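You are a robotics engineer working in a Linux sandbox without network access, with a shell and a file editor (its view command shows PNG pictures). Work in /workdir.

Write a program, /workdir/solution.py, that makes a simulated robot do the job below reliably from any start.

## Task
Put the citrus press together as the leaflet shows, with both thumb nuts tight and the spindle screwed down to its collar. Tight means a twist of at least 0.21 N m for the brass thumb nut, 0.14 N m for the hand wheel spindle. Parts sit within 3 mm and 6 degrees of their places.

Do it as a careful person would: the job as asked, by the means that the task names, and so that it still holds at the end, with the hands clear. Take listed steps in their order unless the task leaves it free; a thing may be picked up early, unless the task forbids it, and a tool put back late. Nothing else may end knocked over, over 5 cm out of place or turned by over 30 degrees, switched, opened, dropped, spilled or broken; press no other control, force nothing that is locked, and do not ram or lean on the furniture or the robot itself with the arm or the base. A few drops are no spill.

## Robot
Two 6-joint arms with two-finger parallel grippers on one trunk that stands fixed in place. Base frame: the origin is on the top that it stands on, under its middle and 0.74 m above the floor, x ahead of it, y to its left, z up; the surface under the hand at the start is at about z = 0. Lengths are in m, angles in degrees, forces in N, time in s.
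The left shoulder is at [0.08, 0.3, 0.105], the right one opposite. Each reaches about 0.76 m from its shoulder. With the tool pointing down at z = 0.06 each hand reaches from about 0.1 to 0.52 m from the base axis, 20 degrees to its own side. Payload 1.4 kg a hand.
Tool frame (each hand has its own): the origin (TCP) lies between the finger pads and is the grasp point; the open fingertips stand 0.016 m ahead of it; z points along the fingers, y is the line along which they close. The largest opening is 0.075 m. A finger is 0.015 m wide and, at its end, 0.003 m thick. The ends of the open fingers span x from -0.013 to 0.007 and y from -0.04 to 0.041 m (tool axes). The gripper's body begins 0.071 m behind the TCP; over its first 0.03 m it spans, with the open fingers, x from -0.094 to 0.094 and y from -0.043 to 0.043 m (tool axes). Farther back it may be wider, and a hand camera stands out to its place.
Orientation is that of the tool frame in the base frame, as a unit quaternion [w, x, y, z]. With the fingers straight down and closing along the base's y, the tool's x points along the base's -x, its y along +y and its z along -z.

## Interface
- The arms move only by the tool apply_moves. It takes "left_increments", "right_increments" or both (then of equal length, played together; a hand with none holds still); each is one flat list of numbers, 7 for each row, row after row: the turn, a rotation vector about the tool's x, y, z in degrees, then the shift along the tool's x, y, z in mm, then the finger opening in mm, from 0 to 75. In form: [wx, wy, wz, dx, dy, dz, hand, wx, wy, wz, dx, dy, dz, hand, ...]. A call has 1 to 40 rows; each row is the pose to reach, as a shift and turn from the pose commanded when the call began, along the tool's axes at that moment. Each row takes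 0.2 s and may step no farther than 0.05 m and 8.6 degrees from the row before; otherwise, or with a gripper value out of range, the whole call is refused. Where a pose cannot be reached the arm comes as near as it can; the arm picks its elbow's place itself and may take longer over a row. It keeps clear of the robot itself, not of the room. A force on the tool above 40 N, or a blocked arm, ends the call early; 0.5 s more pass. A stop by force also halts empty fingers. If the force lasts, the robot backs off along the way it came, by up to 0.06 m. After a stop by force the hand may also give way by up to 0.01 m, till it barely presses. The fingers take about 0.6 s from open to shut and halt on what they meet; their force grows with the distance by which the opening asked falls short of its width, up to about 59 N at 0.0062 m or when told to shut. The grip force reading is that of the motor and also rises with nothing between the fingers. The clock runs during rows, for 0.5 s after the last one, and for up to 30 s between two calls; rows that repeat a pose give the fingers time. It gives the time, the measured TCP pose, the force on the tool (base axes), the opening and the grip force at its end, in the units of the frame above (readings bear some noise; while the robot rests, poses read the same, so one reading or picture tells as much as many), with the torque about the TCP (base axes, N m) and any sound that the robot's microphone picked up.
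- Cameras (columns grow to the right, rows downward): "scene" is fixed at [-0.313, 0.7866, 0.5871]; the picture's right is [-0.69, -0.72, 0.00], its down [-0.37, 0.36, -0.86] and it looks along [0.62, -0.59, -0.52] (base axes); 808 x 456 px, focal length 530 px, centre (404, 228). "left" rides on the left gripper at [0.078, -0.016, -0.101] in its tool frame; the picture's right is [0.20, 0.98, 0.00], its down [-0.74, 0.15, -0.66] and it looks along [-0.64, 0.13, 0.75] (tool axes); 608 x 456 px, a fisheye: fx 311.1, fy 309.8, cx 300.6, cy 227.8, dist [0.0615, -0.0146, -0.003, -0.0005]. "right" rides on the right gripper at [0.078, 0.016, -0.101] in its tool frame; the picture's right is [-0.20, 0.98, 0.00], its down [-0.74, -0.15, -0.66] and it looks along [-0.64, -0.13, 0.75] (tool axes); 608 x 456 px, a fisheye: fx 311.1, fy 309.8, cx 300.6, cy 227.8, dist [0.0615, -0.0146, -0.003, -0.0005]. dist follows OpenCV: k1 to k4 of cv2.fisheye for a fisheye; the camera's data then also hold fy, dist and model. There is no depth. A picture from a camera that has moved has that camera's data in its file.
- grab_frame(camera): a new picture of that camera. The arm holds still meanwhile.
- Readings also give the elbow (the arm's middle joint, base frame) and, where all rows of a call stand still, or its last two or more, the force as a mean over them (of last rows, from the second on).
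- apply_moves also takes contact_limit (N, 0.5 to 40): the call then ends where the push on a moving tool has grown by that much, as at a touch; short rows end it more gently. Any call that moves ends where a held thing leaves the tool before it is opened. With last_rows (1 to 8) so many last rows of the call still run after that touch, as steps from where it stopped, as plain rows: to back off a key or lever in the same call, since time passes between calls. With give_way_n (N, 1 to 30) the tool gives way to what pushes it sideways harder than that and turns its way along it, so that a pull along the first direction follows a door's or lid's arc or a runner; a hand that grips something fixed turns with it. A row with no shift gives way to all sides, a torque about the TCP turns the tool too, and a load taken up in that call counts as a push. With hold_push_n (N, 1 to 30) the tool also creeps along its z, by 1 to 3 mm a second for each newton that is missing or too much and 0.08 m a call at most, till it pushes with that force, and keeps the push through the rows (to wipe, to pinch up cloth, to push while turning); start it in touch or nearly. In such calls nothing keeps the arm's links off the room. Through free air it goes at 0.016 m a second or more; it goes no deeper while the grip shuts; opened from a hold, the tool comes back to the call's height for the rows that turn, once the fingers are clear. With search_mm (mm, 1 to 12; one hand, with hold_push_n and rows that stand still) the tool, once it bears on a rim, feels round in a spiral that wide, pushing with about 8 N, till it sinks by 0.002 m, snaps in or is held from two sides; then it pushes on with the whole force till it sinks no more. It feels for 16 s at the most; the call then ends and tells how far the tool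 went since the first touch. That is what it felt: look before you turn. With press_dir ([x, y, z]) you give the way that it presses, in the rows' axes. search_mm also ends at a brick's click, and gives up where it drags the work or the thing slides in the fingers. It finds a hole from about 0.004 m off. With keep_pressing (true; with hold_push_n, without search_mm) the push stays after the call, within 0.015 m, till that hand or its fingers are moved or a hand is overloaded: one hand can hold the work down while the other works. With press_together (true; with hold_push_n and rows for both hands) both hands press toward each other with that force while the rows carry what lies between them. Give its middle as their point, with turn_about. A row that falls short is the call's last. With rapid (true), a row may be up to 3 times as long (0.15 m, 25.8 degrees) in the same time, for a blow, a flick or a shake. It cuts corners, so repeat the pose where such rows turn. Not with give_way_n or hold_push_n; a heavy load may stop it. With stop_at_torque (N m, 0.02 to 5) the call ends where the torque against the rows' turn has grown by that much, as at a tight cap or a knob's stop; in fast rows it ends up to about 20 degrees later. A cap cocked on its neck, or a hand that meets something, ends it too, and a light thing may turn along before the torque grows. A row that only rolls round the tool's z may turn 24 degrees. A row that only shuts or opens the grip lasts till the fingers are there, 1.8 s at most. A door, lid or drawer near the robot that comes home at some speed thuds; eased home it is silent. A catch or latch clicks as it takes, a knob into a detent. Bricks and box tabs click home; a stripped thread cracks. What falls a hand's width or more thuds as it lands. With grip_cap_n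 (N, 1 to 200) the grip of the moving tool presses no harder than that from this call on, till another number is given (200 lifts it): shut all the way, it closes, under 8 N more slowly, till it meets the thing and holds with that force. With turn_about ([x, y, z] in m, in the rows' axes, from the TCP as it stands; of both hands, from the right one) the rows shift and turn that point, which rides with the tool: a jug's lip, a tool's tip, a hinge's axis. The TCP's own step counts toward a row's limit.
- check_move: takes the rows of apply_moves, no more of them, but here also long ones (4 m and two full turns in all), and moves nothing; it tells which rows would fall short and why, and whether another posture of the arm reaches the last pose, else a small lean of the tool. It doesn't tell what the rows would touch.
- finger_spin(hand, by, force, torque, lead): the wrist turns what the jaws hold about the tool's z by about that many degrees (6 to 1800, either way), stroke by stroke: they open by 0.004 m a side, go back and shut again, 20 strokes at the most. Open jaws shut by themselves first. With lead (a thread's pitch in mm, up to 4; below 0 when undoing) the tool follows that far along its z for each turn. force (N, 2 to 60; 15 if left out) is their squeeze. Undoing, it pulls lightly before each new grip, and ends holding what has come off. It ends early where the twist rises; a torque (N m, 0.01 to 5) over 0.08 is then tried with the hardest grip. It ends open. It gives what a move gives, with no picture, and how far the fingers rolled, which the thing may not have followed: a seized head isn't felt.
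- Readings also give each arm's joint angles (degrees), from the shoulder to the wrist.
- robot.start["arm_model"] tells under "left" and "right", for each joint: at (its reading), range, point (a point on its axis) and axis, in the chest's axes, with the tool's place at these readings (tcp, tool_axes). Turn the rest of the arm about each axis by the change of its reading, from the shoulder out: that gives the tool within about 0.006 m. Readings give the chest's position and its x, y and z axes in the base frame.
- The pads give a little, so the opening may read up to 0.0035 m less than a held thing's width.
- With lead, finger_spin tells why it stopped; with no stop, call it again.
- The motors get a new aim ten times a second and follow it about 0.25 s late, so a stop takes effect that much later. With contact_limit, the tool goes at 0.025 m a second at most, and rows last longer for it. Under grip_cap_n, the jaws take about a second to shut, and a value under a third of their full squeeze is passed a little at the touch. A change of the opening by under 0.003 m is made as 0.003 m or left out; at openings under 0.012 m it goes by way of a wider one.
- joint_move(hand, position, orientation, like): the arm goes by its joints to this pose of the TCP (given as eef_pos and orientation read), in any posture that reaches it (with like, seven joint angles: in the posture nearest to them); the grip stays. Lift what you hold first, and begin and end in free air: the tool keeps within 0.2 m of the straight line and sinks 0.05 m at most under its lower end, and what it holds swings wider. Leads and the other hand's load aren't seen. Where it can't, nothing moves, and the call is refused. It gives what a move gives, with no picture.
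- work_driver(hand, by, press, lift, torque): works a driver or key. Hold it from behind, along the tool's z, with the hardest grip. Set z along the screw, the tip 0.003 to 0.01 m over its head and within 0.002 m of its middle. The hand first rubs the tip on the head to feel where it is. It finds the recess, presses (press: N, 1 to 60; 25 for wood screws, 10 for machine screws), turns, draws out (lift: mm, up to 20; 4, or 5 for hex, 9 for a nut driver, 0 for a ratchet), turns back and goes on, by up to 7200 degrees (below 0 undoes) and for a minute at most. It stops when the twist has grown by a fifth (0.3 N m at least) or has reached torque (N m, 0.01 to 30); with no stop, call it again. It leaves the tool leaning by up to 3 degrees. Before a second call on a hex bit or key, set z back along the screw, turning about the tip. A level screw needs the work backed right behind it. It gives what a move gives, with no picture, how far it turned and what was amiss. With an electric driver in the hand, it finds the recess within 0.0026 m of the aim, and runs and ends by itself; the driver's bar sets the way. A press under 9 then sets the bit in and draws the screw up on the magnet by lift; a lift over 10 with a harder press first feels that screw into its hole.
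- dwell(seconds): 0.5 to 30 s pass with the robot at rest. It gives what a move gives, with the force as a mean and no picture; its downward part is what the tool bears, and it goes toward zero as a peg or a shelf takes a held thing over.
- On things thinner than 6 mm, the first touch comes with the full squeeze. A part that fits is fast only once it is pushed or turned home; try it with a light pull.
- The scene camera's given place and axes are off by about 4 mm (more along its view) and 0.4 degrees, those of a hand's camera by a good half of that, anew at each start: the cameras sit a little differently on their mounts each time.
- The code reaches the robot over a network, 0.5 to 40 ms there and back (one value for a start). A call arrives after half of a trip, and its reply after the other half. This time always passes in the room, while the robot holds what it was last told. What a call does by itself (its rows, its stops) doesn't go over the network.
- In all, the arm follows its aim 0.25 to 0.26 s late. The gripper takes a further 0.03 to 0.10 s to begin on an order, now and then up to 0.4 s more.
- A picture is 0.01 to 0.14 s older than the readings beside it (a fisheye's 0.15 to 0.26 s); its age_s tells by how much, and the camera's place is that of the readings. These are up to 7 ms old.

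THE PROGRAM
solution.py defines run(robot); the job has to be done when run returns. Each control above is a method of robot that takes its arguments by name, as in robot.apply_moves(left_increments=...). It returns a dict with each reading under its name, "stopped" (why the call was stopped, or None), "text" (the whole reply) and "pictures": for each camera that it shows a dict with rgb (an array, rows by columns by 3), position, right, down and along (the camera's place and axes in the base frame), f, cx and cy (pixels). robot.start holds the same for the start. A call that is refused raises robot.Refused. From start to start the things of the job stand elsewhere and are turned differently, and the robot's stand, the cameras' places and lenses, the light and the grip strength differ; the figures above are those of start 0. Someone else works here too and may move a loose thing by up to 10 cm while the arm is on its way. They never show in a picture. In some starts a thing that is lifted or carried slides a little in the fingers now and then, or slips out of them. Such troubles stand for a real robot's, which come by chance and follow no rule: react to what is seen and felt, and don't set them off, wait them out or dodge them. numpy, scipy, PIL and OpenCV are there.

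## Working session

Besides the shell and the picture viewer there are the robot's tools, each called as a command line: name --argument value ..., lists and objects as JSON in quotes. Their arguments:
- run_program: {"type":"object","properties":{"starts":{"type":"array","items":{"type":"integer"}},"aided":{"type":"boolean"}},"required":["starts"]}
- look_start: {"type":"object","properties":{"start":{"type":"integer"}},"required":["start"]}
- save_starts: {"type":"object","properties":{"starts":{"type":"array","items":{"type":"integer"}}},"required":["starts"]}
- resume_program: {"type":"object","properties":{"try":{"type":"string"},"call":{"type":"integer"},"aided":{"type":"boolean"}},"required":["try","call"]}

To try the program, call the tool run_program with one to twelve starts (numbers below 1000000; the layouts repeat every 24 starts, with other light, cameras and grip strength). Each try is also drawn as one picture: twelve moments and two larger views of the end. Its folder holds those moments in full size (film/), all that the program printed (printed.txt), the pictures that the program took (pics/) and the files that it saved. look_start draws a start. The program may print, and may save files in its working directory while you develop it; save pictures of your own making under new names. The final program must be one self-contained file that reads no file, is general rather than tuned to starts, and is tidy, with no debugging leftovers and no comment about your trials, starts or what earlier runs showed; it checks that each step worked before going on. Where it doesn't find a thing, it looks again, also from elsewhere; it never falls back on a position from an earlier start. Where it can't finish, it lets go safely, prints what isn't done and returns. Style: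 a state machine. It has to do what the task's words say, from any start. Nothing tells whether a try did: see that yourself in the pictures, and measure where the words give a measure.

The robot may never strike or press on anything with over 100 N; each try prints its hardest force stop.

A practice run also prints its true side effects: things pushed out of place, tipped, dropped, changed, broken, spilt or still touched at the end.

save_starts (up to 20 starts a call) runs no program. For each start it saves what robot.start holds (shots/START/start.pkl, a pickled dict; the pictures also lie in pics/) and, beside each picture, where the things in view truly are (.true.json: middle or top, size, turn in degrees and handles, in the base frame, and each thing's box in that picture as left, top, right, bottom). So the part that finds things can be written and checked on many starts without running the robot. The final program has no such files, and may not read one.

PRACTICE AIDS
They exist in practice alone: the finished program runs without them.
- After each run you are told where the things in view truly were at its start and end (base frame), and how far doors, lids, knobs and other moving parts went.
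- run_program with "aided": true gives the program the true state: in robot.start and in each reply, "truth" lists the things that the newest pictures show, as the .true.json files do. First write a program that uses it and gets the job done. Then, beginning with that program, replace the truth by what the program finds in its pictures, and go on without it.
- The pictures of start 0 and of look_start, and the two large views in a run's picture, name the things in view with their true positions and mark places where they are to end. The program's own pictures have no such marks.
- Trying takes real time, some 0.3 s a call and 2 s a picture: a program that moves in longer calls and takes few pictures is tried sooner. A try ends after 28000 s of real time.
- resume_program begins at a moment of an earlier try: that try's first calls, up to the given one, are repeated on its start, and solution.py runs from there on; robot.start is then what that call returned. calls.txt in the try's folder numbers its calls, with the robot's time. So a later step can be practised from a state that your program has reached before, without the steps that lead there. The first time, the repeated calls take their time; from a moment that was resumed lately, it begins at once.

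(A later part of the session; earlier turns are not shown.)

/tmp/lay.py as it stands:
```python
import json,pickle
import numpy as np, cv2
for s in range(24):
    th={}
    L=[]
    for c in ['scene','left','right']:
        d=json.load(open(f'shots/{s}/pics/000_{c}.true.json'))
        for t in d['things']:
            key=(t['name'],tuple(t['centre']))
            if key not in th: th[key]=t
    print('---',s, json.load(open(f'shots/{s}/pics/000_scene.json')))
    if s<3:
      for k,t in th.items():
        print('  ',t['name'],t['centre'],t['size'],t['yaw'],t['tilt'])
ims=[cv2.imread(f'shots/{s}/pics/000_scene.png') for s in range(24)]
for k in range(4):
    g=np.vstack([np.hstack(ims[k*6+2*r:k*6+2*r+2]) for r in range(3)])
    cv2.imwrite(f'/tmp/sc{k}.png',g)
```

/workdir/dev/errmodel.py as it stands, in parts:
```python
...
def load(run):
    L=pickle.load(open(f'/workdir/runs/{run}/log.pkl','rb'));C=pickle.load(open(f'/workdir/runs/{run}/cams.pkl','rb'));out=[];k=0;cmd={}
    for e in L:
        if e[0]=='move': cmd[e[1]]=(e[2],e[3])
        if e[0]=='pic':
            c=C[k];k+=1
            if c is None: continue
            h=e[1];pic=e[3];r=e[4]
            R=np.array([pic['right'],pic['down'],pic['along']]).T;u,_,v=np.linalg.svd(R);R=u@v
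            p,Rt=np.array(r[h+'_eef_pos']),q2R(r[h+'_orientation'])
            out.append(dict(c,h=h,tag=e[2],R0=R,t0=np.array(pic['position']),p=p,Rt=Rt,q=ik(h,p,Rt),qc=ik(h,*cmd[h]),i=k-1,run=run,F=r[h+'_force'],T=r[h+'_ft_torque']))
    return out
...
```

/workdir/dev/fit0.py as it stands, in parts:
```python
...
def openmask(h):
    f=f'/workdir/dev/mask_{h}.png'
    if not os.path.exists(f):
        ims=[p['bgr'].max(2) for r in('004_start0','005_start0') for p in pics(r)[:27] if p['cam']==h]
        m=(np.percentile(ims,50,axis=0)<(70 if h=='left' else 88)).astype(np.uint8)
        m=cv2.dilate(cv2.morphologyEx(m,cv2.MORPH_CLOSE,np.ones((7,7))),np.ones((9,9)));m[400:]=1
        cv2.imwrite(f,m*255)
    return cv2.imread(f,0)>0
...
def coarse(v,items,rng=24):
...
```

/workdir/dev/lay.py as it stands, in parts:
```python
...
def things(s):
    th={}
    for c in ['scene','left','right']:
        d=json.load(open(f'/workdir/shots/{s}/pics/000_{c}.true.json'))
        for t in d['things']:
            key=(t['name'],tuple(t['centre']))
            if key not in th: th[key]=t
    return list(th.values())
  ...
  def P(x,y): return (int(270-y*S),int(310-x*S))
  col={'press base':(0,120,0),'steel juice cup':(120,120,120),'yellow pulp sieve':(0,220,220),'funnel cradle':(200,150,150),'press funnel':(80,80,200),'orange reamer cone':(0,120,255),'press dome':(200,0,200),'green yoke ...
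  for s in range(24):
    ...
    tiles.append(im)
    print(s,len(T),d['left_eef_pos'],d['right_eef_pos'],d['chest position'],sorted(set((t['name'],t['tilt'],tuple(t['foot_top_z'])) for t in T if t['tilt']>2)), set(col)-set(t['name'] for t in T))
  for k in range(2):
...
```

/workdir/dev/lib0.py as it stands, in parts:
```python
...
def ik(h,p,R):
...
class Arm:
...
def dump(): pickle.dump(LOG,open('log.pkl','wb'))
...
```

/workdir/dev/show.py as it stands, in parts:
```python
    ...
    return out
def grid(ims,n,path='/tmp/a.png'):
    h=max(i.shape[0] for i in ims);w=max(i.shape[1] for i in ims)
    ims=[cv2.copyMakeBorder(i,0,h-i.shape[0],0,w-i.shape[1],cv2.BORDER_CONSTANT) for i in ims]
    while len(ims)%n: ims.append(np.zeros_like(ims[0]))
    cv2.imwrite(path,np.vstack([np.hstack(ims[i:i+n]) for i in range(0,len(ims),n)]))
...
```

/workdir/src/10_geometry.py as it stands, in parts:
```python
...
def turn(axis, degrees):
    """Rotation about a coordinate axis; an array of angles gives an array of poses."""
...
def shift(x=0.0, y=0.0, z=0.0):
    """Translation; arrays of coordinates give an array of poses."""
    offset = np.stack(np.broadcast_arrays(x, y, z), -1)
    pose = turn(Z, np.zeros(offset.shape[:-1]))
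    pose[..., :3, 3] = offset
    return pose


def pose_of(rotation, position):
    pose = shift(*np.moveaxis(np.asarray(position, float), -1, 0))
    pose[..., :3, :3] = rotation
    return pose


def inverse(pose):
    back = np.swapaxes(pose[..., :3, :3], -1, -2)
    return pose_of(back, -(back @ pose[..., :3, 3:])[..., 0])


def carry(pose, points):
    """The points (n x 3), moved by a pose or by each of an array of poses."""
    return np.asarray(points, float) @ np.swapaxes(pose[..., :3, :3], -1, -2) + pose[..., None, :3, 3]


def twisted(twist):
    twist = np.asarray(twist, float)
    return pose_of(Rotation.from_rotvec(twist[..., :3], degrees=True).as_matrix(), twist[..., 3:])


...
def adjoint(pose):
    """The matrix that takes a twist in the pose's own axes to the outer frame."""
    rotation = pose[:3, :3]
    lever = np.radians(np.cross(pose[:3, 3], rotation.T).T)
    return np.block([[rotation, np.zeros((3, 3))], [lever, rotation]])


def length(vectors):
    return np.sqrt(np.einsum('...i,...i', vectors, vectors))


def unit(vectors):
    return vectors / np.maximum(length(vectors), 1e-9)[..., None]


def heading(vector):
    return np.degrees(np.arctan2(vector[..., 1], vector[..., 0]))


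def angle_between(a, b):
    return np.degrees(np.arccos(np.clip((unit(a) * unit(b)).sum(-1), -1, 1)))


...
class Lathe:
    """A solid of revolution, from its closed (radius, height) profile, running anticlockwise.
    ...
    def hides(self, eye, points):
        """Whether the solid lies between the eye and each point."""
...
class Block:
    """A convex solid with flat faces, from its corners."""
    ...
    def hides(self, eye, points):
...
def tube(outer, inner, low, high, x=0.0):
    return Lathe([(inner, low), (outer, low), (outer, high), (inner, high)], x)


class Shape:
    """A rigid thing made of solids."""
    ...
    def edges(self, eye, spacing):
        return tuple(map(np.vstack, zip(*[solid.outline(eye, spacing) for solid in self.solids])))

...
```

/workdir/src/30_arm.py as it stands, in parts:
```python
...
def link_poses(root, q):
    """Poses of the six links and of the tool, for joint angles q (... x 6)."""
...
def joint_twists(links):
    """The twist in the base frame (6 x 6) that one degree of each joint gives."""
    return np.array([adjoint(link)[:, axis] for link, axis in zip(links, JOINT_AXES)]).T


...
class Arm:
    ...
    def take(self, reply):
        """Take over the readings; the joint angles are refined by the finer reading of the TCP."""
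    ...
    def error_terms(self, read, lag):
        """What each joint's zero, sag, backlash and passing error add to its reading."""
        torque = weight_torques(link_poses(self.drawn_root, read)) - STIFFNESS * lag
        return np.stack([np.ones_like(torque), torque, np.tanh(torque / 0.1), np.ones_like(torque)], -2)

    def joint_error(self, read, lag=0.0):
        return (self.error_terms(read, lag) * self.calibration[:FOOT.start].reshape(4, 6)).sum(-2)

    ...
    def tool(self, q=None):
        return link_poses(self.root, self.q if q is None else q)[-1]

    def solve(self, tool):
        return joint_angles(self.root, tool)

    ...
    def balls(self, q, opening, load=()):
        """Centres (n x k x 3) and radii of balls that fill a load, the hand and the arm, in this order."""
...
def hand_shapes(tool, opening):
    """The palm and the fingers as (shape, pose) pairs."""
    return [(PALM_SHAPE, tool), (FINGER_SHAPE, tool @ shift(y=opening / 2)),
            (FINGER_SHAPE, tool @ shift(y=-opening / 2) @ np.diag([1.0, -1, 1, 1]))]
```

```bash
cd /workdir && cat > src/20_parts.py <<'E'
# ---------------------------------------------------------------------------------------------
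# The parts. Each has its origin in the middle of its underside, with z up as it is fitted.
# ---------------------------------------------------------------------------------------------
POST = 72.0  # the posts stand this far to either side of the base's middle
POST_TOP = 241.0


@dataclass(eq=False)
class Kind:
    name: str
    shape: Shape
    period: float = 0  # it looks the same after this turn about z; 0 if it is round
    colour: str = 'steel'
    patch: tuple = (0, 0, 0)  # a point of the part near which that colour shows from above
    rests: list = field(default_factory=lambda: [shift()])  # how it may lie on the table


def post(x):
    return Lathe([(0, 16), (8.9, 16), (8.9, 112), (4.95, 112), (4.95, 226), (3.5, 226), (3.5, POST_TOP),
                  (0, POST_TOP)], x)


BASE = Kind('base', Shape(box((-95, 95), (-60, 60), (0, 16)), tube(32.4, 28.9, 16, 20.4), post(POST), post(-POST)),
            180, 'green', (0, 0, 16))
CUP = Kind('cup', Shape(Lathe([(0, 0), (25.6, 0), (29, 50), (26.8, 50), (23.6, 2), (0, 2)])))
SIEVE = Kind('sieve', Shape(Lathe([(0, 0), (18.8, 0), (26.5, 14), (29.5, 14), (29.5, 26), (26.3, 26), (16.4, 2.6),
                                   (0, 2.6)])), 0, 'yellow', (0, 0, 20))
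CRADLE = Kind('cradle', Shape(tube(39.8, 32, 0, 12), tube(12.7, 5.4, 0, 12, POST), tube(12.7, 5.4, 0, 12, -POST),
                              box((38, 61), (-7.9, 7.9), (1, 11.4)), box((-61, -38), (-7.9, 7.9), (1, 11.4))), 180)
FUNNEL = Kind('funnel', Shape(Lathe([(9.8, 0), (13.8, 0), (13.8, 6), (30.5, 22), (30.5, 28), (36, 28), (36, 44),
                                     (33, 44), (33, 31), (27.2, 31), (27.2, 24), (9.8, 7)])))
CONE = Kind('cone', Shape(Lathe([(0, 0), (31.5, 0), (31.5, 3), (22.6, 3), (22.6, 24), (17.5, 33.8), (8.1, 39.4),
                                 (0, 41)], smooth=(4, 5, 6))), 0, 'orange', (0, 0, 20))
DOME = Kind('dome', Shape(Lathe([(0, 0), (30.5, 0), (30.5, 25.5), (24.4, 37.4), (22, 39.8), (9.8, 45.3), (9.8, 58),
                                 (0, 58)], smooth=(3, 4))))
SLEEVE = Kind('sleeve', Shape(tube(9.1, 5.2, 0, 90)), 0, 'black', (0, 0, 50))
YOKE = Kind('yoke', Shape(tube(17, 5.9, 0, 14), tube(12.6, 5.3, 0, 14, POST), tube(12.6, 5.3, 0, 14, -POST),
                          box((14, 62), (-8, 8), (1, 13.5)), box((-62, -14), (-8, 8), (1, 13.5))),
            180, 'green', (0, 0, 12))
NUT = Kind('nut', Shape(Lathe([(3.7, 0), (8.6, 0), (8.6, 5.7), (14, 5.7), (14, 15.3), (3.7, 15.3)])),
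           0, 'brass', (0, 0, 12))
SPINDLE = Kind('spindle', Shape(Lathe([(0, 0), (3, 0), (5.5, 8), (5.5, 33), (11, 33), (11, 39), (5.5, 39), (5.5, 61),
                                       (24, 61), (24, 77.5), (0, 77.5)], smooth=(2,))),
               0, 'black', (0, 0, 69), [shift(z=3) @ turn(Y, 72)])
BOARD = Kind('peg board', Shape(box((-85, 85), (-28, 28), (0, 9.6)), box((35, 75), (-20, 20), (9.6, 50))),
             360, 'beech', (55, 0, 48))
LEAFLET = Kind('leaflet', Shape(Block([(x, y, z) for x in (-210, 210) for y, z in ((-96, 0), (40, 265), (96, 0))])),
               360, 'white', (0, -80, 30))

E
cat > src/40_vision.py <<'E'
# ---------------------------------------------------------------------------------------------
# Pictures
# ---------------------------------------------------------------------------------------------
# Each colour as a range of brightness, redness and blueness (logarithms, against the table's).
COLOURS = {
    'green': ((-1.6, 0.15), (-1.6, -0.2), (-0.6, 0.1)),
    'yellow': ((-0.9, 0.8), (0.02, 0.3), (-4, -0.7)),
    'brass': ((-1.5, 0.6), (0.15, 0.55), (-4, -0.55)),
    'orange': ((-1.5, 0.6), (0.5, 2), (-4, -0.35)),
    'beech': ((-0.7, 0.7), (0.17, 0.5), (-0.65, -0.18)),
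    'black': ((-4, -0.6), (-0.15, 0.3), (-0.2, 0.3)),
    'white': ((0.15, 2), (-0.1, 0.15), (-0.2, 0.1)),
}


def sample(image, pixels):
    pixels = pixels.astype(np.float32)
    return cv2.remap(image, pixels[..., 0], pixels[..., 1], cv2.INTER_LINEAR)


class View:
    """A hand camera's picture, with the state of both arms when it was taken."""

    def __init__(self, picture, arm, other):
        self.arm, self.read, self.lag, self.opening = arm, arm.read, arm.aim - arm.read, arm.opening
        self.other_hand = hand_shapes(other.tool(), other.opening)
        centres, radii = other.balls(other.q, other.opening)
        self.other_arm = centres[0, 2 * len(FINGER_BALLS):], radii[2 * len(FINGER_BALLS):]
        self.focal = np.array([picture['f'], picture['fy']])
        self.centre = np.array([picture['cx'], picture['cy']])
        self.distortion = np.r_[picture['dist'][::-1], 1]
        self.rgb = picture['rgb']
        self.size = np.array(self.rgb.shape[1::-1])
        self.work = {}

    def camera(self):
        return self.arm.tool(self.read + self.arm.joint_error(self.read, self.lag)) @ self.arm.mount

    def pixels(self, points):
        """Where points, given in the camera's axes, show in the picture."""
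        across = np.hypot(points[..., 0], points[..., 1]) + 1e-9
        angle = np.arctan2(across, points[..., 2])
        radius = angle * np.polyval(self.distortion, np.minimum(angle ** 2, 1.8))
        return points[..., :2] * (radius / across)[..., None] * self.focal + self.centre

    def covers(self, pixels):
        return ((pixels > 4) & (pixels < self.size - 5)).all(-1) & (length(pixels - self.centre) < 0.57 * self.size[0])

    def screened(self, points):
        """Whether the robot itself is in the way of points given in the base frame."""
        camera = self.camera()
        eye, hidden = camera[:3, 3], behind_balls(camera[:3, 3], points, *self.other_arm)
        for shape, pose in hand_shapes(camera @ inverse(self.arm.mount), self.opening) + self.other_hand:
            hidden |= shape.hides(carry(inverse(pose), [eye])[0], carry(inverse(pose), points))
        return hidden

    def slopes(self):
        """The colour gradients along the columns and the rows, and the square of their noise."""
        if 'slopes' not in self.work:
            image = cv2.GaussianBlur(np.sqrt(self.rgb.astype(np.float32) * 255), (0, 0), 0.8)
            across, down = cv2.Sobel(image, -1, 1, 0) / 8, cv2.Sobel(image, -1, 0, 1) / 8
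            noise = np.median((across[::4, ::4] ** 2 + down[::4, ::4] ** 2).sum(-1))
            self.work['slopes'] = across, down, 3 * noise + 2
        return self.work['slopes']

    def grain(self, blur):
        """For each pixel the cosine and sine of twice the edge normal's angle, scaled by its clarity."""
        if blur not in self.work:
            across, down, noise = self.slopes()
            uu, vv, uv = (across ** 2).sum(-1), (down ** 2).sum(-1), (across * down).sum(-1)
            grain = np.dstack([uu - vv, 2 * uv]) / (uu + vv + 3 * noise)[..., None]
            self.work[blur] = cv2.GaussianBlur(grain, (0, 0), blur)
        return self.work[blur]

    def colour(self, name):
        """Where the picture has that colour."""
        if 'tones' not in self.work:
            red, green, blue = cv2.split(np.log(cv2.GaussianBlur(self.rgb.astype(np.float32), (0, 0), 1) + 4))
            tones = np.dstack([green, red - green, blue - green])
            self.work['tones'] = tones - np.median(tones[:self.size[1] * 2 // 5:3, ::3], (0, 1))
        low, high = np.array(COLOURS[name]).T
        return cv2.inRange(self.work['tones'], low, high).astype(np.float32) / 255

    def forget(self):
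        """Free the memory of the derived images."""
        self.work = {}


def behind_balls(eye, points, centres, radii):
    ray, centres = points - eye, centres - eye
    nearest = np.clip(unit(ray) @ centres.T, 0, length(ray)[:, None])
    return (length(centres) ** 2 - 2 * nearest * (unit(ray) @ centres.T) + nearest ** 2 < radii ** 2).any(1)


class Outline:
    """Edge points of a thing in a picture, and how they move with a twist of the thing."""

    def __init__(self, view, relative, points, directions):
        self.view = view
        self.pixels = view.pixels(carry(relative, points))
        moves = np.stack([view.pixels(carry(relative, points + 0.01 * axis)) - self.pixels for axis in np.eye(3)], -1) * 100
        self.slopes = np.concatenate([np.radians(np.cross(points[:, None], moves)), moves], -1)
        tangents = unit(np.einsum('nij,nj->ni', moves, directions))
        self.normals = np.c_[-tangents[:, 1], tangents[:, 0]]
        self.normal_slopes = np.einsum('ni,nij->nj', self.normals, self.slopes)

    def doubt(self, covariance):
        """By how many pixels the points may be off, given the covariance of the twist."""
        return np.sqrt(np.einsum('nij,jk,nik->n', self.slopes, covariance, self.slopes).mean())

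    def search(self, covariance):
        """The likely twist that best lays the outline on the picture's edges, by an annealed random search."""
        some = RANDOM.permutation(len(self.pixels))[:150]
        root = np.linalg.cholesky(covariance + 1e-9 * np.eye(6))
        moves, (nx, ny) = self.slopes[some] @ root, self.normals[some].T
        doubled = np.c_[nx * nx - ny * ny, 2 * nx * ny]
        doubt, scale, best = self.doubt(covariance), 1.3, np.zeros((1, 6))
        count = int(np.clip(100 * doubt, 300, 2000))
        while doubt * scale > 0.7:
            trials = np.vstack([best, best[RANDOM.integers(len(best), size=count)] + scale * RANDOM.normal(size=(count, 6))])
            blur = 3 if doubt * scale > 8 else 1.5 if doubt * scale > 3 else 0.5
            grain = sample(self.view.grain(blur), self.pixels[some] + np.moveaxis(moves @ trials.T, 2, 0))
            score = (grain * doubled).sum(2).mean(1) - 0.002 * (trials ** 2).sum(1)
            best = trials[np.argsort(-score)[:count // 40]]
            scale *= 0.55
        return root @ best[0]

    def find_edges(self, reach):
        """Look along each normal for edges that run the right way: their offsets and their clarity."""
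        across, down, noise = self.view.slopes()
        offsets = np.arange(-reach, reach + 0.1, 0.5)
        pixels = self.pixels[:, None] + offsets[:, None] * self.normals[:, None]
        across, down = sample(across, pixels), sample(down, pixels)
        nx, ny = self.normals.T[:, :, None, None]
        normal, askew = length(across * nx + down * ny), length(down * nx - across * ny)[:, 1:-1]
        before, here, after = normal[:, :-2], normal[:, 1:-1], normal[:, 2:]
        peak = (here > before) & (here >= after)
        self.offsets = offsets[1:-1] + peak * 0.25 * (before - after) / np.minimum(before - 2 * here + after, -1e-6)
        self.clarity = peak * here ** 2 / (here ** 2 + 3 * askew ** 2 + 2 * noise)

    def match(self, twist, spread):
        """Match the points softly to the edges near them: the information on the twist and its pull."""
        likelihood = self.clarity * np.exp(-0.5 * ((self.offsets - (self.normal_slopes @ twist)[:, None]) / spread) ** 2)
        total = likelihood.sum(1)
        weight = total / (total + 0.15) * np.minimum(self.clarity.max(1) + 0.1, 1) / max(spread, 0.7) ** 2
        offset = (likelihood * self.offsets).sum(1) / (total + 1e-12)
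        self.agreement = likelihood.max(1)
        return self.normal_slopes.T * weight @ self.normal_slopes, self.normal_slopes.T @ (weight * offset)


class Overhead:
    """The evidence of several views, laid on a grid over the table at a number of heights."""

    CELL, COARSE, LEVEL, LEVELS = 3.0, 4, 6.0, 11

    def __init__(self, scene, views, low, high):
        self.low = np.array(low, float)
        columns, rows = np.ceil((np.array(high) - low) / self.CELL / self.COARSE).astype(int)
        self.size = (columns * self.COARSE, rows * self.COARSE)
        xy = np.stack(np.meshgrid(np.arange(columns), np.arange(rows)), -1)
        xy = self.low + self.CELL * (xy * self.COARSE + (self.COARSE - 1) / 2)
        self.views = []
        self.grain = np.zeros((self.LEVELS, *self.size[::-1]), np.complex64)
        self.weight = np.full(self.size[::-1], 1e-3, np.float32)
        for view in views:
            camera = view.camera()
            points = np.stack([np.dstack([xy, np.full((rows, columns), z * self.LEVEL)]) for z in range(self.LEVELS)])
            pixels = view.pixels(carry(inverse(camera), points)).astype(np.float32)
            ray = camera[:3, 3] - points[2]
            shown = view.covers(pixels[0]) & view.covers(pixels[-1]) & (unit(ray)[..., 2] > 0.55)
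            shown[shown] = ~scene.hidden(view, points[2][shown], scene.tall_things()) & ~view.screened(points[-2][shown])
            if not shown.any():
                continue
            weight = self.fine(shown * (unit(ray)[..., 2] * 300 / np.maximum(length(ray), 250)) ** 2)
            place = pixels[2, ..., 0] + 1j * pixels[2, ..., 1]
            spin = np.exp(2j * np.angle(np.gradient(place, axis=1) + 1j * np.gradient(place, axis=0)))
            spin = weight * (self.fine(spin.real) + 1j * self.fine(spin.imag))
            for level in range(self.LEVELS):
                self.grain[level] += spin * sample(view.grain(1.5), self.fine(pixels[level])).view(np.complex64)[..., 0].conj()
            self.weight += weight
            self.views.append((view, pixels, weight))
        self.grain /= self.weight + 0.05

    def fine(self, coarse):
        return cv2.resize(coarse.astype(np.float32), self.size)

    def colour(self, name, height):
        level = int(np.clip(round(height / self.LEVEL), 0, self.LEVELS - 1))
        share = sum(weight * sample(view.colour(name), self.fine(pixels[level])) for view, pixels, weight in self.views)
        return share / (self.weight + 0.05)

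    def candidates(self, kind, rest, free, count=4):
        """Poses at which the kind may lie in that way, with their scores, the best first."""
        patch = carry(rest, [kind.patch])[0]
        rest = shift(-patch[0], -patch[1]) @ rest
        points, directions = kind.shape.outline(carry(inverse(rest), [(0, 0, 1000)])[0], max(3, kind.shape.size / 12))
        points, directions = carry(rest, points), directions @ rest[:3, :3].T
        keep = np.flatnonzero((points[:, 2] < self.LEVELS * self.LEVEL - 3) & (np.abs(directions[:, 2]) < 0.9))
        keep = RANDOM.permutation(keep)[:140]
        levels = np.round(points[keep, 2] / self.LEVEL).astype(int).clip(0)
        places, normals = points[keep, :2] @ [1, 1j], -np.exp(-2j * np.radians(heading(directions[keep])))
        if kind.colour == 'steel':
            share = cv2.blur(np.abs(self.grain[3]), (25, 25)) * 8
        else:
            share = cv2.blur(self.colour(kind.colour, patch[2]), (7, 7))
        rows, columns = np.nonzero(share > 0.2)
        xy = self.low + self.CELL * np.c_[columns, rows]
        keep = free(xy)
        rows, columns, xy = rows[keep], columns[keep], xy[keep]
        period = kind.period if rest[2, 2] ** 2 > 0.99 else 360
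        yaws = np.arange(0, max(period, 1), np.clip(350 / kind.shape.size, 2, 8))
        scores = np.zeros((len(yaws), len(xy)), np.float32)
        margin = int(np.abs(places).max() / self.CELL) + 2
        grain = np.pad(self.grain, ((0, 0), (margin, margin), (margin, margin)))
        cells = (rows + margin) * grain.shape[2] + columns + margin
        for score, spin in zip(scores, np.exp(1j * np.radians(yaws))):
            moved = np.round(places * spin / self.CELL)
            for offset, normal in zip((levels * grain.shape[1] + moved.imag) * grain.shape[2] + moved.real, normals / spin ** 2):
                score += (grain.take(cells + int(offset)) * np.complex64(normal)).real
        best = scores.max(0) / len(places)
        if kind.colour != 'steel':
            best *= np.minimum(share[rows, columns] / 0.5, 1)
        found = []
        while len(found) < count and len(xy) and best.max() > 0.05:
            cell = best.argmax()
            found.append((best[cell], shift(*xy[cell]) @ turn(Z, yaws[scores[:, cell].argmax()]) @ rest))
            best[length(xy - xy[cell]) < 15] = 0
        return found


E
cat > src/50_scene.py <<'E'
# ---------------------------------------------------------------------------------------------
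# The scene: where everything is, and how well that is known
# ---------------------------------------------------------------------------------------------
@dataclass(eq=False)
class Thing:
    """A part. Its pose is relative to its holder: the table (None), an arm's tool or another thing."""
    kind: Kind
    slot: slice
    pose: np.ndarray = None
    holder: object = None
    fitted: bool = False  # it has its place in the press
    agreement: float = 0.0  # how well its outline met the last picture that should have shown it

    @property
    def name(self):
        return self.kind.name

    def world(self):
        if self.holder is None:
            return self.pose
        return (self.holder.tool() if isinstance(self.holder, Arm) else self.holder.world()) @ self.pose


@dataclass
class Sighting:
    """What one picture says on the twist of a thing against the camera."""
    twist: np.ndarray
    information: np.ndarray
    pull: np.ndarray
    agreement: float
    count: int


FEW_POINTS = 14
AGREEMENT = 0.3


class Scene:
    def __init__(self, start):
        size = len(CALIBRATION)
        self.arms = [Arm('left', start, 0), Arm('right', start, size)]
        kinds = (BASE, LEAFLET, BOARD, YOKE, SIEVE, CONE, NUT, NUT, SLEEVE, SLEEVE, SPINDLE, CRADLE, FUNNEL, CUP, DOME)
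        self.things = [Thing(kind, slice(2 * size + 6 * i, 2 * size + 6 * i + 6)) for i, kind in enumerate(kinds)]
        self.base = self.things[0]
        self.covariance = np.diag(np.r_[CALIBRATION_SPREAD, CALIBRATION_SPREAD, np.zeros(6 * len(kinds))] ** 2)
        self.last_read = {arm: arm.read for arm in self.arms}
        chest = 1000 * np.array(start['chest position'])
        foot = Shape(Lathe([(0, 0), (58, 0), (58, 8), (48, 8), (48, 150), (0, 150)]))
        mast = Shape(Lathe([(0, 0), (56, 0), (56, 110), (0, 110)]),
                     Block([(x + lean, y, z) for x in (-35, 35) for y in (-35, 35) for lean, z in ((0, 100), (-160, 700))]))
        self.fixtures = [(foot, arm.foot) for arm in self.arms] + [(mast, shift(*chest[:2]))]

    def other(self, arm):
        return self.arms[arm is self.arms[0]]

    def all(self, kind):
        return [thing for thing in self.things if thing.kind is kind]

    def known(self):
        return [thing for thing in self.things if thing.pose is not None]

    def tall_things(self):
        return [thing for thing in self.known() if thing.kind is LEAFLET]

    # --- the filter ---

    def arm_slopes(self, arm, read, lag, camera=False):
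        """How the tool or the camera moves (as a twist in the base frame) with the filter's state."""
        links = link_poses(arm.root, read + arm.joint_error(read, lag))
        slopes = np.zeros((6, len(self.covariance)))
        slopes[:, arm.slot] = np.hstack([joint_twists(links) * term for term in arm.error_terms(read, lag)]
                                        + [adjoint(arm.root @ shift(z=-105)), adjoint(links[-1] @ arm.mount) * camera])
        return slopes

    def slopes(self, thing):
        """The same for a thing, or for whatever may hold one."""
        if thing is None:
            return np.zeros((6, len(self.covariance)))
        if isinstance(thing, Arm):
            return self.arm_slopes(thing, thing.read, thing.aim - thing.read)
        slopes = self.slopes(thing.holder)
        slopes[:, thing.slot] = adjoint(thing.world())
        return slopes

    def moved(self, arm, read):
        """The passing errors of an arm's joints are forgotten as the joints move."""
        change = np.abs(read - self.last_read[arm])
        self.last_read[arm] = read
        kept = np.exp(-change / 12 - 0.15 * np.tanh(change / 0.3))
        cells = np.arange(arm.slot.start, arm.slot.stop)[PASSING]
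        arm.calibration[PASSING] *= kept
        self.covariance[cells] *= kept[:, None]
        self.covariance[:, cells] *= kept
        self.covariance[cells, cells] += (1 - kept ** 2) * CALIBRATION_SPREAD[PASSING] ** 2

    def put(self, thing, world, holder, spread, frame=None):
        """Take a thing to be at a pose from now on, forgetting what was known before."""
        thing.holder, thing.pose = holder, shift()
        thing.pose = inverse(thing.world()) @ world
        self.covariance[thing.slot] = self.covariance[:, thing.slot] = 0
        self.loosen(thing, spread, frame)

    def loosen(self, thing, spread, frame=None):
        """Allow for a twist of that spread, in the given frame or else upright at the thing's middle."""
        world = thing.world()
        if frame is None:
            frame = shift(*carry(world, [thing.kind.shape.middle * [1, 1, 0.3]])[0])
        root = adjoint(inverse(world) @ frame) * spread
        self.covariance[thing.slot, thing.slot] += root @ root.T

    def doubt(self, thing, point, against):
        """Covariance (3 x 3, base frame) of a point of a thing against another thing or a tool."""
        lever = adjoint(shift(*-carry(thing.world(), [point])[0]))[3:]
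        slopes = lever @ (self.slopes(thing) - self.slopes(against))
        return slopes @ self.covariance @ slopes.T

    def relative_slopes(self, view, thing):
        return adjoint(inverse(thing.world())) @ (self.slopes(thing) - self.arm_slopes(view.arm, view.read, view.lag, True))

    def absorb(self, slopes, information, pull):
        """The Kalman update for a measurement in information form."""
        shared = self.covariance @ slopes.T
        gain = shared @ np.linalg.inv(np.eye(len(pull)) + information @ slopes @ shared)
        change = gain @ pull
        self.covariance -= gain @ information @ shared.T
        self.covariance = (self.covariance + self.covariance.T) / 2
        for arm in self.arms:
            arm.calibration += change[arm.slot]
        for thing in self.known():
            thing.pose = thing.pose @ twisted(change[thing.slot])

    # --- fitting outlines ---

    def hidden(self, view, points, things):
        eye, hidden = view.camera()[:3, 3], view.screened(points)
        for shape, pose in self.fixtures + [(thing.kind.shape, thing.world()) for thing in things]:
            hidden |= shape.hides(carry(inverse(pose), [eye])[0], carry(inverse(pose), points))
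        return hidden

    def visible_edges(self, view, thing, world):
        """The edge points (in its own axes) that a thing at that pose would show in the view."""
        shape, relative = thing.kind.shape, inverse(view.camera()) @ world
        middle = carry(relative, [shape.middle])[0]
        if angle_between(middle, np.eye(3)[Z]) > 60 + np.degrees(shape.size / length(middle)) or length(middle) > 800:
            return np.zeros((2, 0, 3))
        eye = inverse(relative)[:3, 3]
        points, directions = shape.edges(eye, np.clip(length(middle) / 75, max(1.5, shape.size / 45), 12))
        shown = view.covers(view.pixels(carry(relative, points))) & (length(np.cross(unit(points - eye), directions)) > 0.25)
        shown[shown] = ~shape.hides(eye, points[shown])
        others = [other for other in self.known() if other is not thing]
        shown[shown] = ~self.hidden(view, carry(world, points[shown]), others)
        return points[shown], directions[shown]

    def sight(self, view, thing):
        """Fit a thing's outline to a picture, within what is known of its pose. None if too little shows."""
        world = thing.world()
        relative = inverse(view.camera()) @ world
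        points, directions = self.visible_edges(view, thing, world)
        if len(points) < FEW_POINTS:
            return None
        slopes = self.relative_slopes(view, thing)
        prior = slopes @ self.covariance @ slopes.T + 1e-6 * np.eye(6)
        outline, twist = Outline(view, relative, points, directions), np.zeros(6)
        doubt = outline.doubt(prior)
        if doubt > 1.5:
            twist = outline.search(prior)
        for spreads in ((2.5, 2, 1.5), (1.5, 1.2, 1), (1, 0.8, 0.7, 0.7))[0 if doubt > 8 else 1 if doubt > 1.5 else 2:]:
            if twist.any():
                points, directions = self.visible_edges(view, thing, world @ twisted(twist))
                if len(points) < FEW_POINTS:
                    return None
                outline = Outline(view, relative @ twisted(twist), points, directions)
            outline.find_edges(round(2 * spreads[0]) + 2)
            start = twist
            for spread in spreads:
                information, pull = outline.match(twist - start, spread)
                pull = pull + information @ start
                twist = np.linalg.solve(information + np.linalg.inv(prior), pull)
        # The edges of one picture err together: by a shift, by their scale and by a slight turn.
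        eye, middle = inverse(relative)[:3, 3], points.mean(0)
        pixel = length(middle - eye) / view.focal[0]
        share = pixel / np.sqrt((length(points - middle) ** 2).mean())
        facing = Rotation.align_vectors([middle - eye], [[0, 0, 1]])[0].as_matrix()
        common = adjoint(pose_of(facing, middle)) * [15 * share, 15 * share, 6 * share, 0.15 * pixel, 0.15 * pixel,
                                                     0.25 * share * length(middle - eye)]
        weaken = np.linalg.inv(np.eye(6) + information @ common @ common.T)
        return Sighting(twist, weaken @ information, weaken @ pull, outline.agreement.mean(), len(points))

    def measure(self, view, things=None):
        """Update the scene from a picture. Returns the sighting of each thing that should show in it."""
        self.moved(view.arm, view.read)
        sightings = {}
        for thing in self.known() if things is None else things:
            sighting = self.sight(view, thing)
            if sighting:
                sightings[thing], thing.agreement = sighting, sighting.agreement
                if sighting.agreement > AGREEMENT and thing.kind is not LEAFLET:
                    self.absorb(self.relative_slopes(view, thing), sighting.information, sighting.pull)
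        self.moved(view.arm, view.arm.read)
        return sightings


E
cat > dev/off.py <<'E'
"""offline helpers: load the src library and replay recorded pictures"""
import pickle,glob,sys,time,numpy as np,cv2
sys.path.insert(0,'/workdir/dev')
for f in sorted(glob.glob('/workdir/src/*.py')): exec(compile(open(f).read(),f,'exec'))
np.set_printoptions(precision=2,linewidth=220,suppress=True)
NAMES={'press base':BASE,'steel juice cup':CUP,'yellow pulp sieve':SIEVE,'funnel cradle':CRADLE,'press funnel':FUNNEL,'orange reamer cone':CONE,'press dome':DOME,'green yoke':YOKE,'long black sleeve':SLEEVE,'hand wheel spindle':SPINDLE,'brass thumb nut':NUT,'beech peg board':BOARD,'leaflet':LEAFLET}
def true_pose(t):
    k=NAMES[t['name']];c=np.array(t['centre'])*1000
    return shift(*c)@turn(Z,t['yaw'])@turn(Y,t['tilt'])@shift(z=-t['size'][2]*500)
def old_views(run,scene):
    import lib0
    L=pickle.load(open(f'/workdir/runs/{run}/log.pkl','rb'));V=[];arms={a.name:a for a in scene.arms}
    for e in L:
        if e[0]=='move':
            for a in scene.arms: a.take(e[4])
            arms[e[1]].aim=lib0.ik(e[1],e[2],e[3])
        if e[0]=='pic':
            p=dict(e[3]);p['rgb']=cv2.imdecode(p['png'],1)[:,:,::-1].copy();v=View(p,arms[e[1]],scene.other(arms[e[1]]));v.truth=e[5];v.tag=e[2];V.append(v)
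    return V
def start_of(s): return pickle.load(open(f'/workdir/shots/{s}/start.pkl','rb'))
def overlay(scene,v,k=2,things=None,flip=True):
    im=cv2.resize((255*(v.rgb[:,:,::-1]/255.)**.75).astype(np.uint8),None,fx=k,fy=k,interpolation=cv2.INTER_CUBIC)
    for t in things or scene.known():
        w=t.world();P,_=scene.visible_edges(v,t,w)
        for u in v.pixels(carry(inverse(v.camera())@w,P)):
            u=((u+.5)*k).astype(int);im[u[1]-(k>2):u[1]+1,u[0]-(k>2):u[0]+1]=(0,0,255) if t.kind.colour not in('orange',) else (255,0,0)
    return cv2.rotate(im,cv2.ROTATE_180) if flip else im
def grid(ims,n,path='/tmp/a.png'):
    h=max(i.shape[0] for i in ims);w=max(i.shape[1] for i in ims)
    ims=[cv2.copyMakeBorder(i,0,h-i.shape[0],0,w-i.shape[1],cv2.BORDER_CONSTANT) for i in ims]
    while len(ims)%n: ims.append(np.zeros_like(ims[0]))
    cv2.imwrite(path,np.vstack([np.hstack(ims[i:i+n]) for i in range(0,len(ims),n)]))
def seed(scene,T,noise=0):
    used=set()
    for t in T:
        if t['name'] not in NAMES: continue
        th=[x for x in scene.all(NAMES[t['name']]) if x not in used][0];used.add(th)
        th.true=true_pose(t);scene.put(th,shift(*RANDOM.normal(size=2)*noise)@th.true,None,[.02,.02,3*bool(th.kind.period),3+noise,3+noise,.1] if th.kind is not SPINDLE else [2,2,3,3,3,1])
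E
cat > /tmp/k.py <<'E'
exec(open('/workdir/dev/off.py').read())
from lay import things
s=int(sys.argv[1]);sc=Scene(start_of(s%24));V=old_views('007_start%d'%s,sc);seed(sc,things(s%24))
print([t for t in things(s%24) if 'spindle' in t['name']])
t0=time.time()
for i,v in enumerate(V):
    S=sc.measure(v);v.forget()
    if i%3==0: print(i,v.arm.name[0],' '.join('%s:%.2f/%d'%(t.name[:4],x.agreement,x.count) for t,x in S.items()))
print((time.time()-t0)/len(V))
for a in sc.arms: print(a.calibration.reshape(6,6))
for t in sc.known(): print(t.name,t.pose[:3,3]-t.true[:3,3],heading(t.pose[:3,0])-heading(t.true[:3,0]))
grid([overlay(sc,V[i],1.3) for i in(3,12,45,52)],2)
E
python3 /tmp/k.py 0
```

```text
[{'name': 'hand wheel spindle', 'centre': [0.22, -0.296, 0.016], 'size': [0.05, 0.05, 0.078], 'yaw': -31.0, 'tilt': 72, 'foot_top_z': [-0.028, 0.06], 'box': [559, 176, 594, 196]}]
0 l base:0.52/582 leaf:0.94/85 peg :0.71/92 yoke:0.70/150 siev:0.80/61 cone:0.52/52 nut:0.50/32 slee:0.72/46 slee:0.64/44 spin:0.14/73 funn:0.59/94 dome:0.50/46
3 l base:0.55/480 leaf:0.54/167 peg :0.78/155 yoke:0.63/135 siev:0.69/105 cone:0.51/74 nut:0.53/32 slee:0.71/54 slee:0.81/64 cup:0.49/82
6 l base:0.53/610 leaf:0.85/124 peg :0.77/76 yoke:0.67/172 siev:0.78/127 cone:0.45/57 slee:0.73/50 slee:0.67/48 spin:0.16/73 funn:0.62/175 cup:0.93/19 dome:0.46/55
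9 l base:0.52/444 leaf:0.91/57 peg :0.66/64 cone:0.48/75 nut:0.53/32 slee:0.55/51 slee:0.58/35 spin:0.17/70 funn:0.52/140 dome:0.51/33
12 l base:0.44/32 leaf:0.76/113 yoke:0.64/286 cone:0.59/103 nut:0.49/39
15 l base:0.55/415 peg :0.77/26 cone:0.63/17 nut:0.66/79 nut:0.32/16 spin:0.18/64 funn:0.55/234 cup:0.67/298
18 l base:0.42/646 leaf:0.67/139 peg :0.68/113 yoke:0.70/105 siev:0.82/18 cone:0.48/47 nut:0.33/15 slee:0.67/57 slee:0.58/50 spin:0.17/86 funn:0.60/242 dome:0.50/56
21 l base:0.54/476 leaf:0.70/142 peg :0.69/148 yoke:0.71/161 siev:0.79/76 cone:0.55/39 nut:0.47/32 slee:0.69/58 spin:0.15/90 dome:0.49/61
24 l base:0.51/312 leaf:0.95/38 yoke:0.68/186 siev:0.78/208 cone:0.60/76 nut:0.67/17 nut:0.51/33 spin:0.15/68 funn:0.63/69 cup:0.74/161 dome:0.63/23
27 l base:0.53/620 peg :0.66/109 yoke:0.65/18 cone:0.58/77 nut:0.41/32 slee:0.60/29 slee:0.66/44 spin:0.17/74 funn:0.54/182 dome:0.55/43
30 l base:0.50/469 leaf:0.67/116 peg :0.58/113 yoke:0.58/133 siev:0.61/79 cone:0.44/38 nut:0.33/24 slee:0.83/37 slee:0.35/16 spin:0.17/51 funn:0.53/205 cup:0.68/198 dome:0.58/49
33 l leaf:0.74/51 crad:0.51/444
36 r base:0.58/557 leaf:0.57/172 peg :0.74/133 yoke:0.57/82 siev:0.60/78 cone:0.50/37 nut:0.60/32 slee:0.77/64 slee:0.79/64 crad:0.49/117 cup:0.56/84
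39 r base:0.62/349 leaf:0.50/150 peg :0.67/28 yoke:0.50/35 siev:0.59/79 cone:0.52/73 nut:0.65/34 slee:0.80/80 slee:0.71/52 crad:0.48/113 cup:0.68/71
42 r base:0.78/28 leaf:0.60/177 yoke:0.54/171 siev:0.69/48 cone:0.53/138 nut:0.75/57
45 r base:0.54/529 leaf:0.62/107 peg :0.78/58 yoke:0.55/121 siev:0.53/73 cone:0.45/71 nut:0.76/39 nut:0.73/39 slee:0.86/82 slee:0.86/74 crad:0.39/38 funn:0.63/167 cup:0.62/90
48 r base:0.48/465 leaf:0.71/198 peg :0.78/151 yoke:0.69/137 cone:0.54/73 nut:0.43/32 slee:0.70/30 slee:0.72/56 funn:0.81/35 dome:0.54/36
51 r siev:0.85/32 nut:0.74/61 crad:0.58/105 funn:0.59/185 cup:0.64/198
54 r base:0.46/352 leaf:0.62/41 yoke:0.37/52 siev:0.57/76 nut:0.52/33 crad:0.36/42 funn:0.48/496 cup:0.69/95
57 r base:0.50/644 leaf:0.57/172 peg :0.75/166 yoke:0.56/128 siev:0.58/90 cone:0.48/66 nut:0.34/31 slee:0.74/58 slee:0.74/56 crad:0.45/65 funn:0.63/144 cup:0.57/48
60 r base:0.62/258 leaf:0.49/153 yoke:0.53/104 siev:0.57/69 cone:0.50/66 nut:0.62/27 slee:0.74/54 slee:0.81/50 crad:0.47/113 cup:0.61/68
63 r base:0.51/496 leaf:0.55/161 peg :0.74/140 yoke:0.67/107 siev:0.62/77 cone:0.50/56 nut:0.62/27 slee:0.77/50 slee:0.77/50 crad:0.50/99
66 r base:0.42/622 leaf:0.62/124 peg :0.72/165 yoke:0.52/114 siev:0.52/62 cone:0.49/73 nut:0.69/41 nut:0.57/23 slee:0.72/78 slee:0.77/80 crad:0.40/123 funn:0.43/37 cup:0.70/96
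0.22433265741320624
[[ 0.8794  0.4123  0.0268  0.0131 -2.9622 -0.325 ]
 [ 0.0674  0.0497  0.0216  0.2632  0.1246  0.0294]
 [ 0.0681  0.0613  0.      0.1102  0.1967  0.0583]
 [-0.0062  0.0174  0.0008  0.0064  0.0229  0.0202]
 [ 0.1541 -1.1809  0.0977  2.4659  3.7794 -0.5634]
 [ 0.1547  0.2363  0.1643  0.9552 -0.4213  0.5331]]
[[ -0.1488   0.0762  -0.2123  -3.6485   0.0845   0.4395]
 [  0.1041   0.0526   0.0285   0.2544   0.0929   0.0302]
 [  0.0957   0.0603  -0.       0.0465   0.135    0.0785]
 [ -0.       0.0001  -0.0006  -0.0357   0.0235   0.0056]
 [  0.1547  -0.5924  -0.0165 -14.1118  -0.2228   0.7021]
 [  0.079    0.2083   0.1458   1.1051  -0.6457  -0.1917]]
base [-0.4266 -0.2534  0.4132] -0.19502386079336986
leaflet [0. 0. 0.] 0.0
peg board [ 1.0737 -0.9912 -0.0247] 0.30322250503041914
yoke [ 0.786   0.9202 -0.3081] -0.12415590817559519
sieve [ 0.0796  1.6887 -0.1442] 2.5962785343836003e-07
cone [ 0.5061  0.0923 -0.2279] -2.405812438155408e-09
nut [-0.9595 -0.2412  0.1701] 4.181042473046839e-08
nut [ 0.9264 -0.0322 -0.1178] 6.079854131257889e-08
sleeve [ 0.3156 -0.7345  0.0589] 3.7329579072320485e-07
sleeve [ 0.7327 -0.8873  0.0212] 8.780357205750988e-07
spindle [0. 0. 0.] 0.0
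cradle [-0.7148  0.5899 -0.0847] 0.04178651088900942
funnel [-0.713  -0.3818  0.0059] 1.0904921055043815e-07
cup [-1.0766  0.053   0.2893] 3.887907595867546e-07
dome [-0.3641 -1.5571 -0.0562] 5.855616791450302e-08
```

View /tmp/a.png

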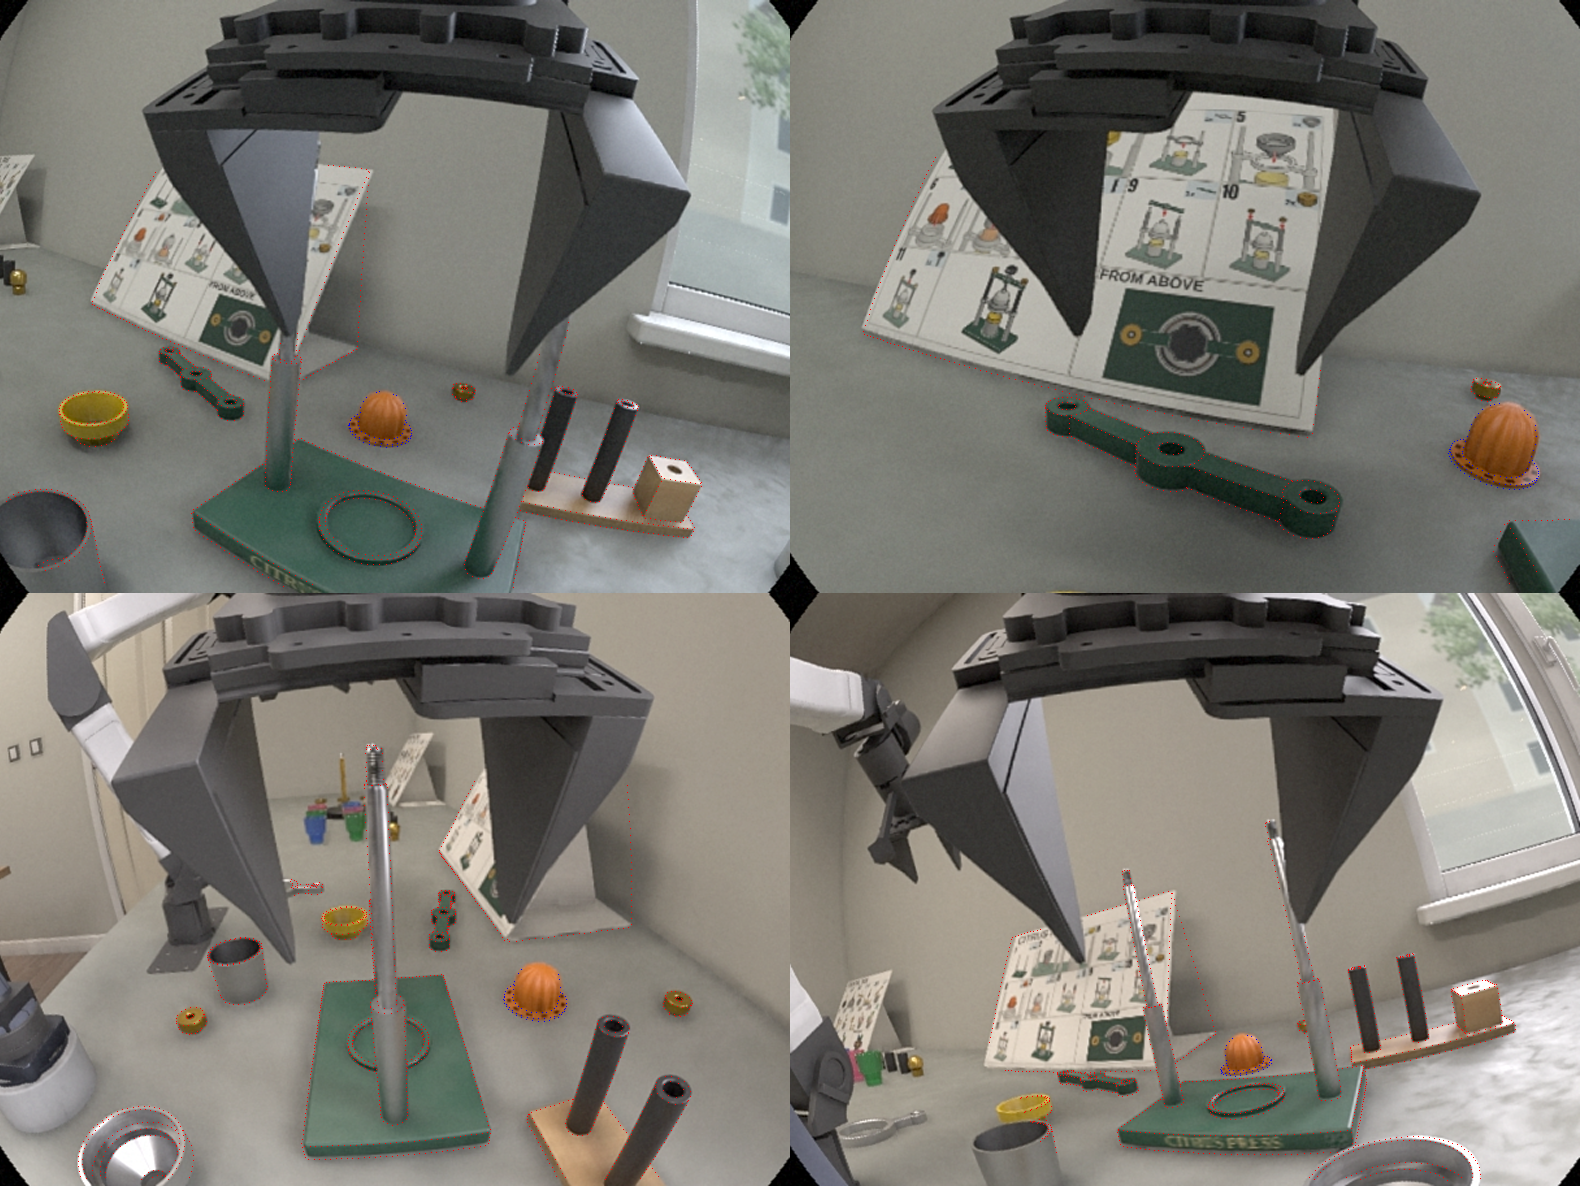

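```bash
cd /workdir && cat > /tmp/k.py <<'E'
exec(open('/workdir/dev/off.py').read())
from lay import things
C={};keep={}
for s in(0,2,26,7,13,22):
    sc=Scene(start_of(s%24));V=old_views('007_start%d'%s,sc);seed(sc,things(s%24));sc.all(SPINDLE)[0].pose=None
    for v in V[::3]: sc.measure(v);v.forget()
    keep[s]=([a.calibration for a in sc.arms],[t.pose for t in sc.things])
    pts={BASE:[(x,y,16) for x in(-45,45) for y in(-45,45)],YOKE:[(40,0,14),(-40,0,14)],SIEVE:[(28,0,26),(-28,0,26),(0,23,18),(0,-23,18)],CONE:[(0,0,41),(15,0,36),(-15,0,36)],NUT:[(9,0,15.5),(-9,0,15.5)],BOARD:[(45,10,50),(15,0,10),(-35,15,10)],SLEEVE:[(9.2,0,50),(-9.2,0,50),(0,9.2,50),(0,-9.2,50)],LEAFLET:[(x,-91,12) for x in(-150,-50,0)],None:[(x,y,0) for x in(100,300,500) for y in(-500,-200,200,500)]}
    for v in V:
        v.colour('green');cam=v.camera()
        for t in sc.known()+[None]:
            k=t and t.kind
            if k not in pts: continue
            P=carry(t.world(),pts[k]) if t else np.array(pts[k],float);u=v.pixels(carry(inverse(cam),P));ok=v.covers(u)&~sc.hidden(v,P,sc.known())&(length(P-cam[:3,3])<500)
            if ok.any(): C.setdefault(k and k.name,[]).extend(sample(v.work['tones'],u[ok][None])[0])
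        v.forget()
pickle.dump(keep,open('/tmp/keep.pkl','wb'))
for k,c in C.items(): print(k,len(c),*np.percentile(c,[2,10,50,90,98],axis=0).T.round(2))
E
python3 /tmp/k.py
```

```text
base 977 [-0.67 -0.48 -0.29  0.09  0.41] [-0.46 -0.41 -0.3  -0.14 -0.07] [-0.16 -0.14 -0.1   0.04  0.07]
yoke 147 [-0.62 -0.49 -0.3  -0.1   0.17] [-0.41 -0.39 -0.31 -0.16 -0.07] [-0.2  -0.16 -0.13 -0.09 -0.04]
sieve 190 [-0.35 -0.09  0.21  0.44  0.63] [0.12 0.14 0.18 0.25 0.26] [-1.82 -1.62 -1.08 -0.66 -0.49]
cone 295 [-0.41 -0.16  0.06  0.35  0.52] [-0.02  0.    0.45  0.61  0.64] [-0.83 -0.65 -0.38  0.01  0.08]
None 571 [-0.26 -0.09  0.08  0.43  0.65] [-0.04 -0.02 -0.    0.02  0.03] [-0.04 -0.02  0.    0.06  0.09]
sleeve 1069 [-1.55 -1.43 -1.13 -0.41 -0.15] [-0.03 -0.01  0.03  0.08  0.15] [-0.14 -0.06  0.01  0.05  0.07]
leaflet 102 [0.28 0.34 0.46 0.62 0.79] [0.02 0.03 0.03 0.04 0.05] [-0.02 -0.01  0.01  0.02  0.02]
peg board 466 [-0.56 -0.29  0.24  0.62  0.8 ] [-0.01  0.07  0.18  0.24  0.27] [-0.33 -0.28 -0.17  0.01  0.08]
nut 616 [-0.69 -0.49 -0.28  0.39  0.78] [-0.03  0.11  0.23  0.28  0.3 ] [-1.09 -1.   -0.74 -0.29 -0.12]
```

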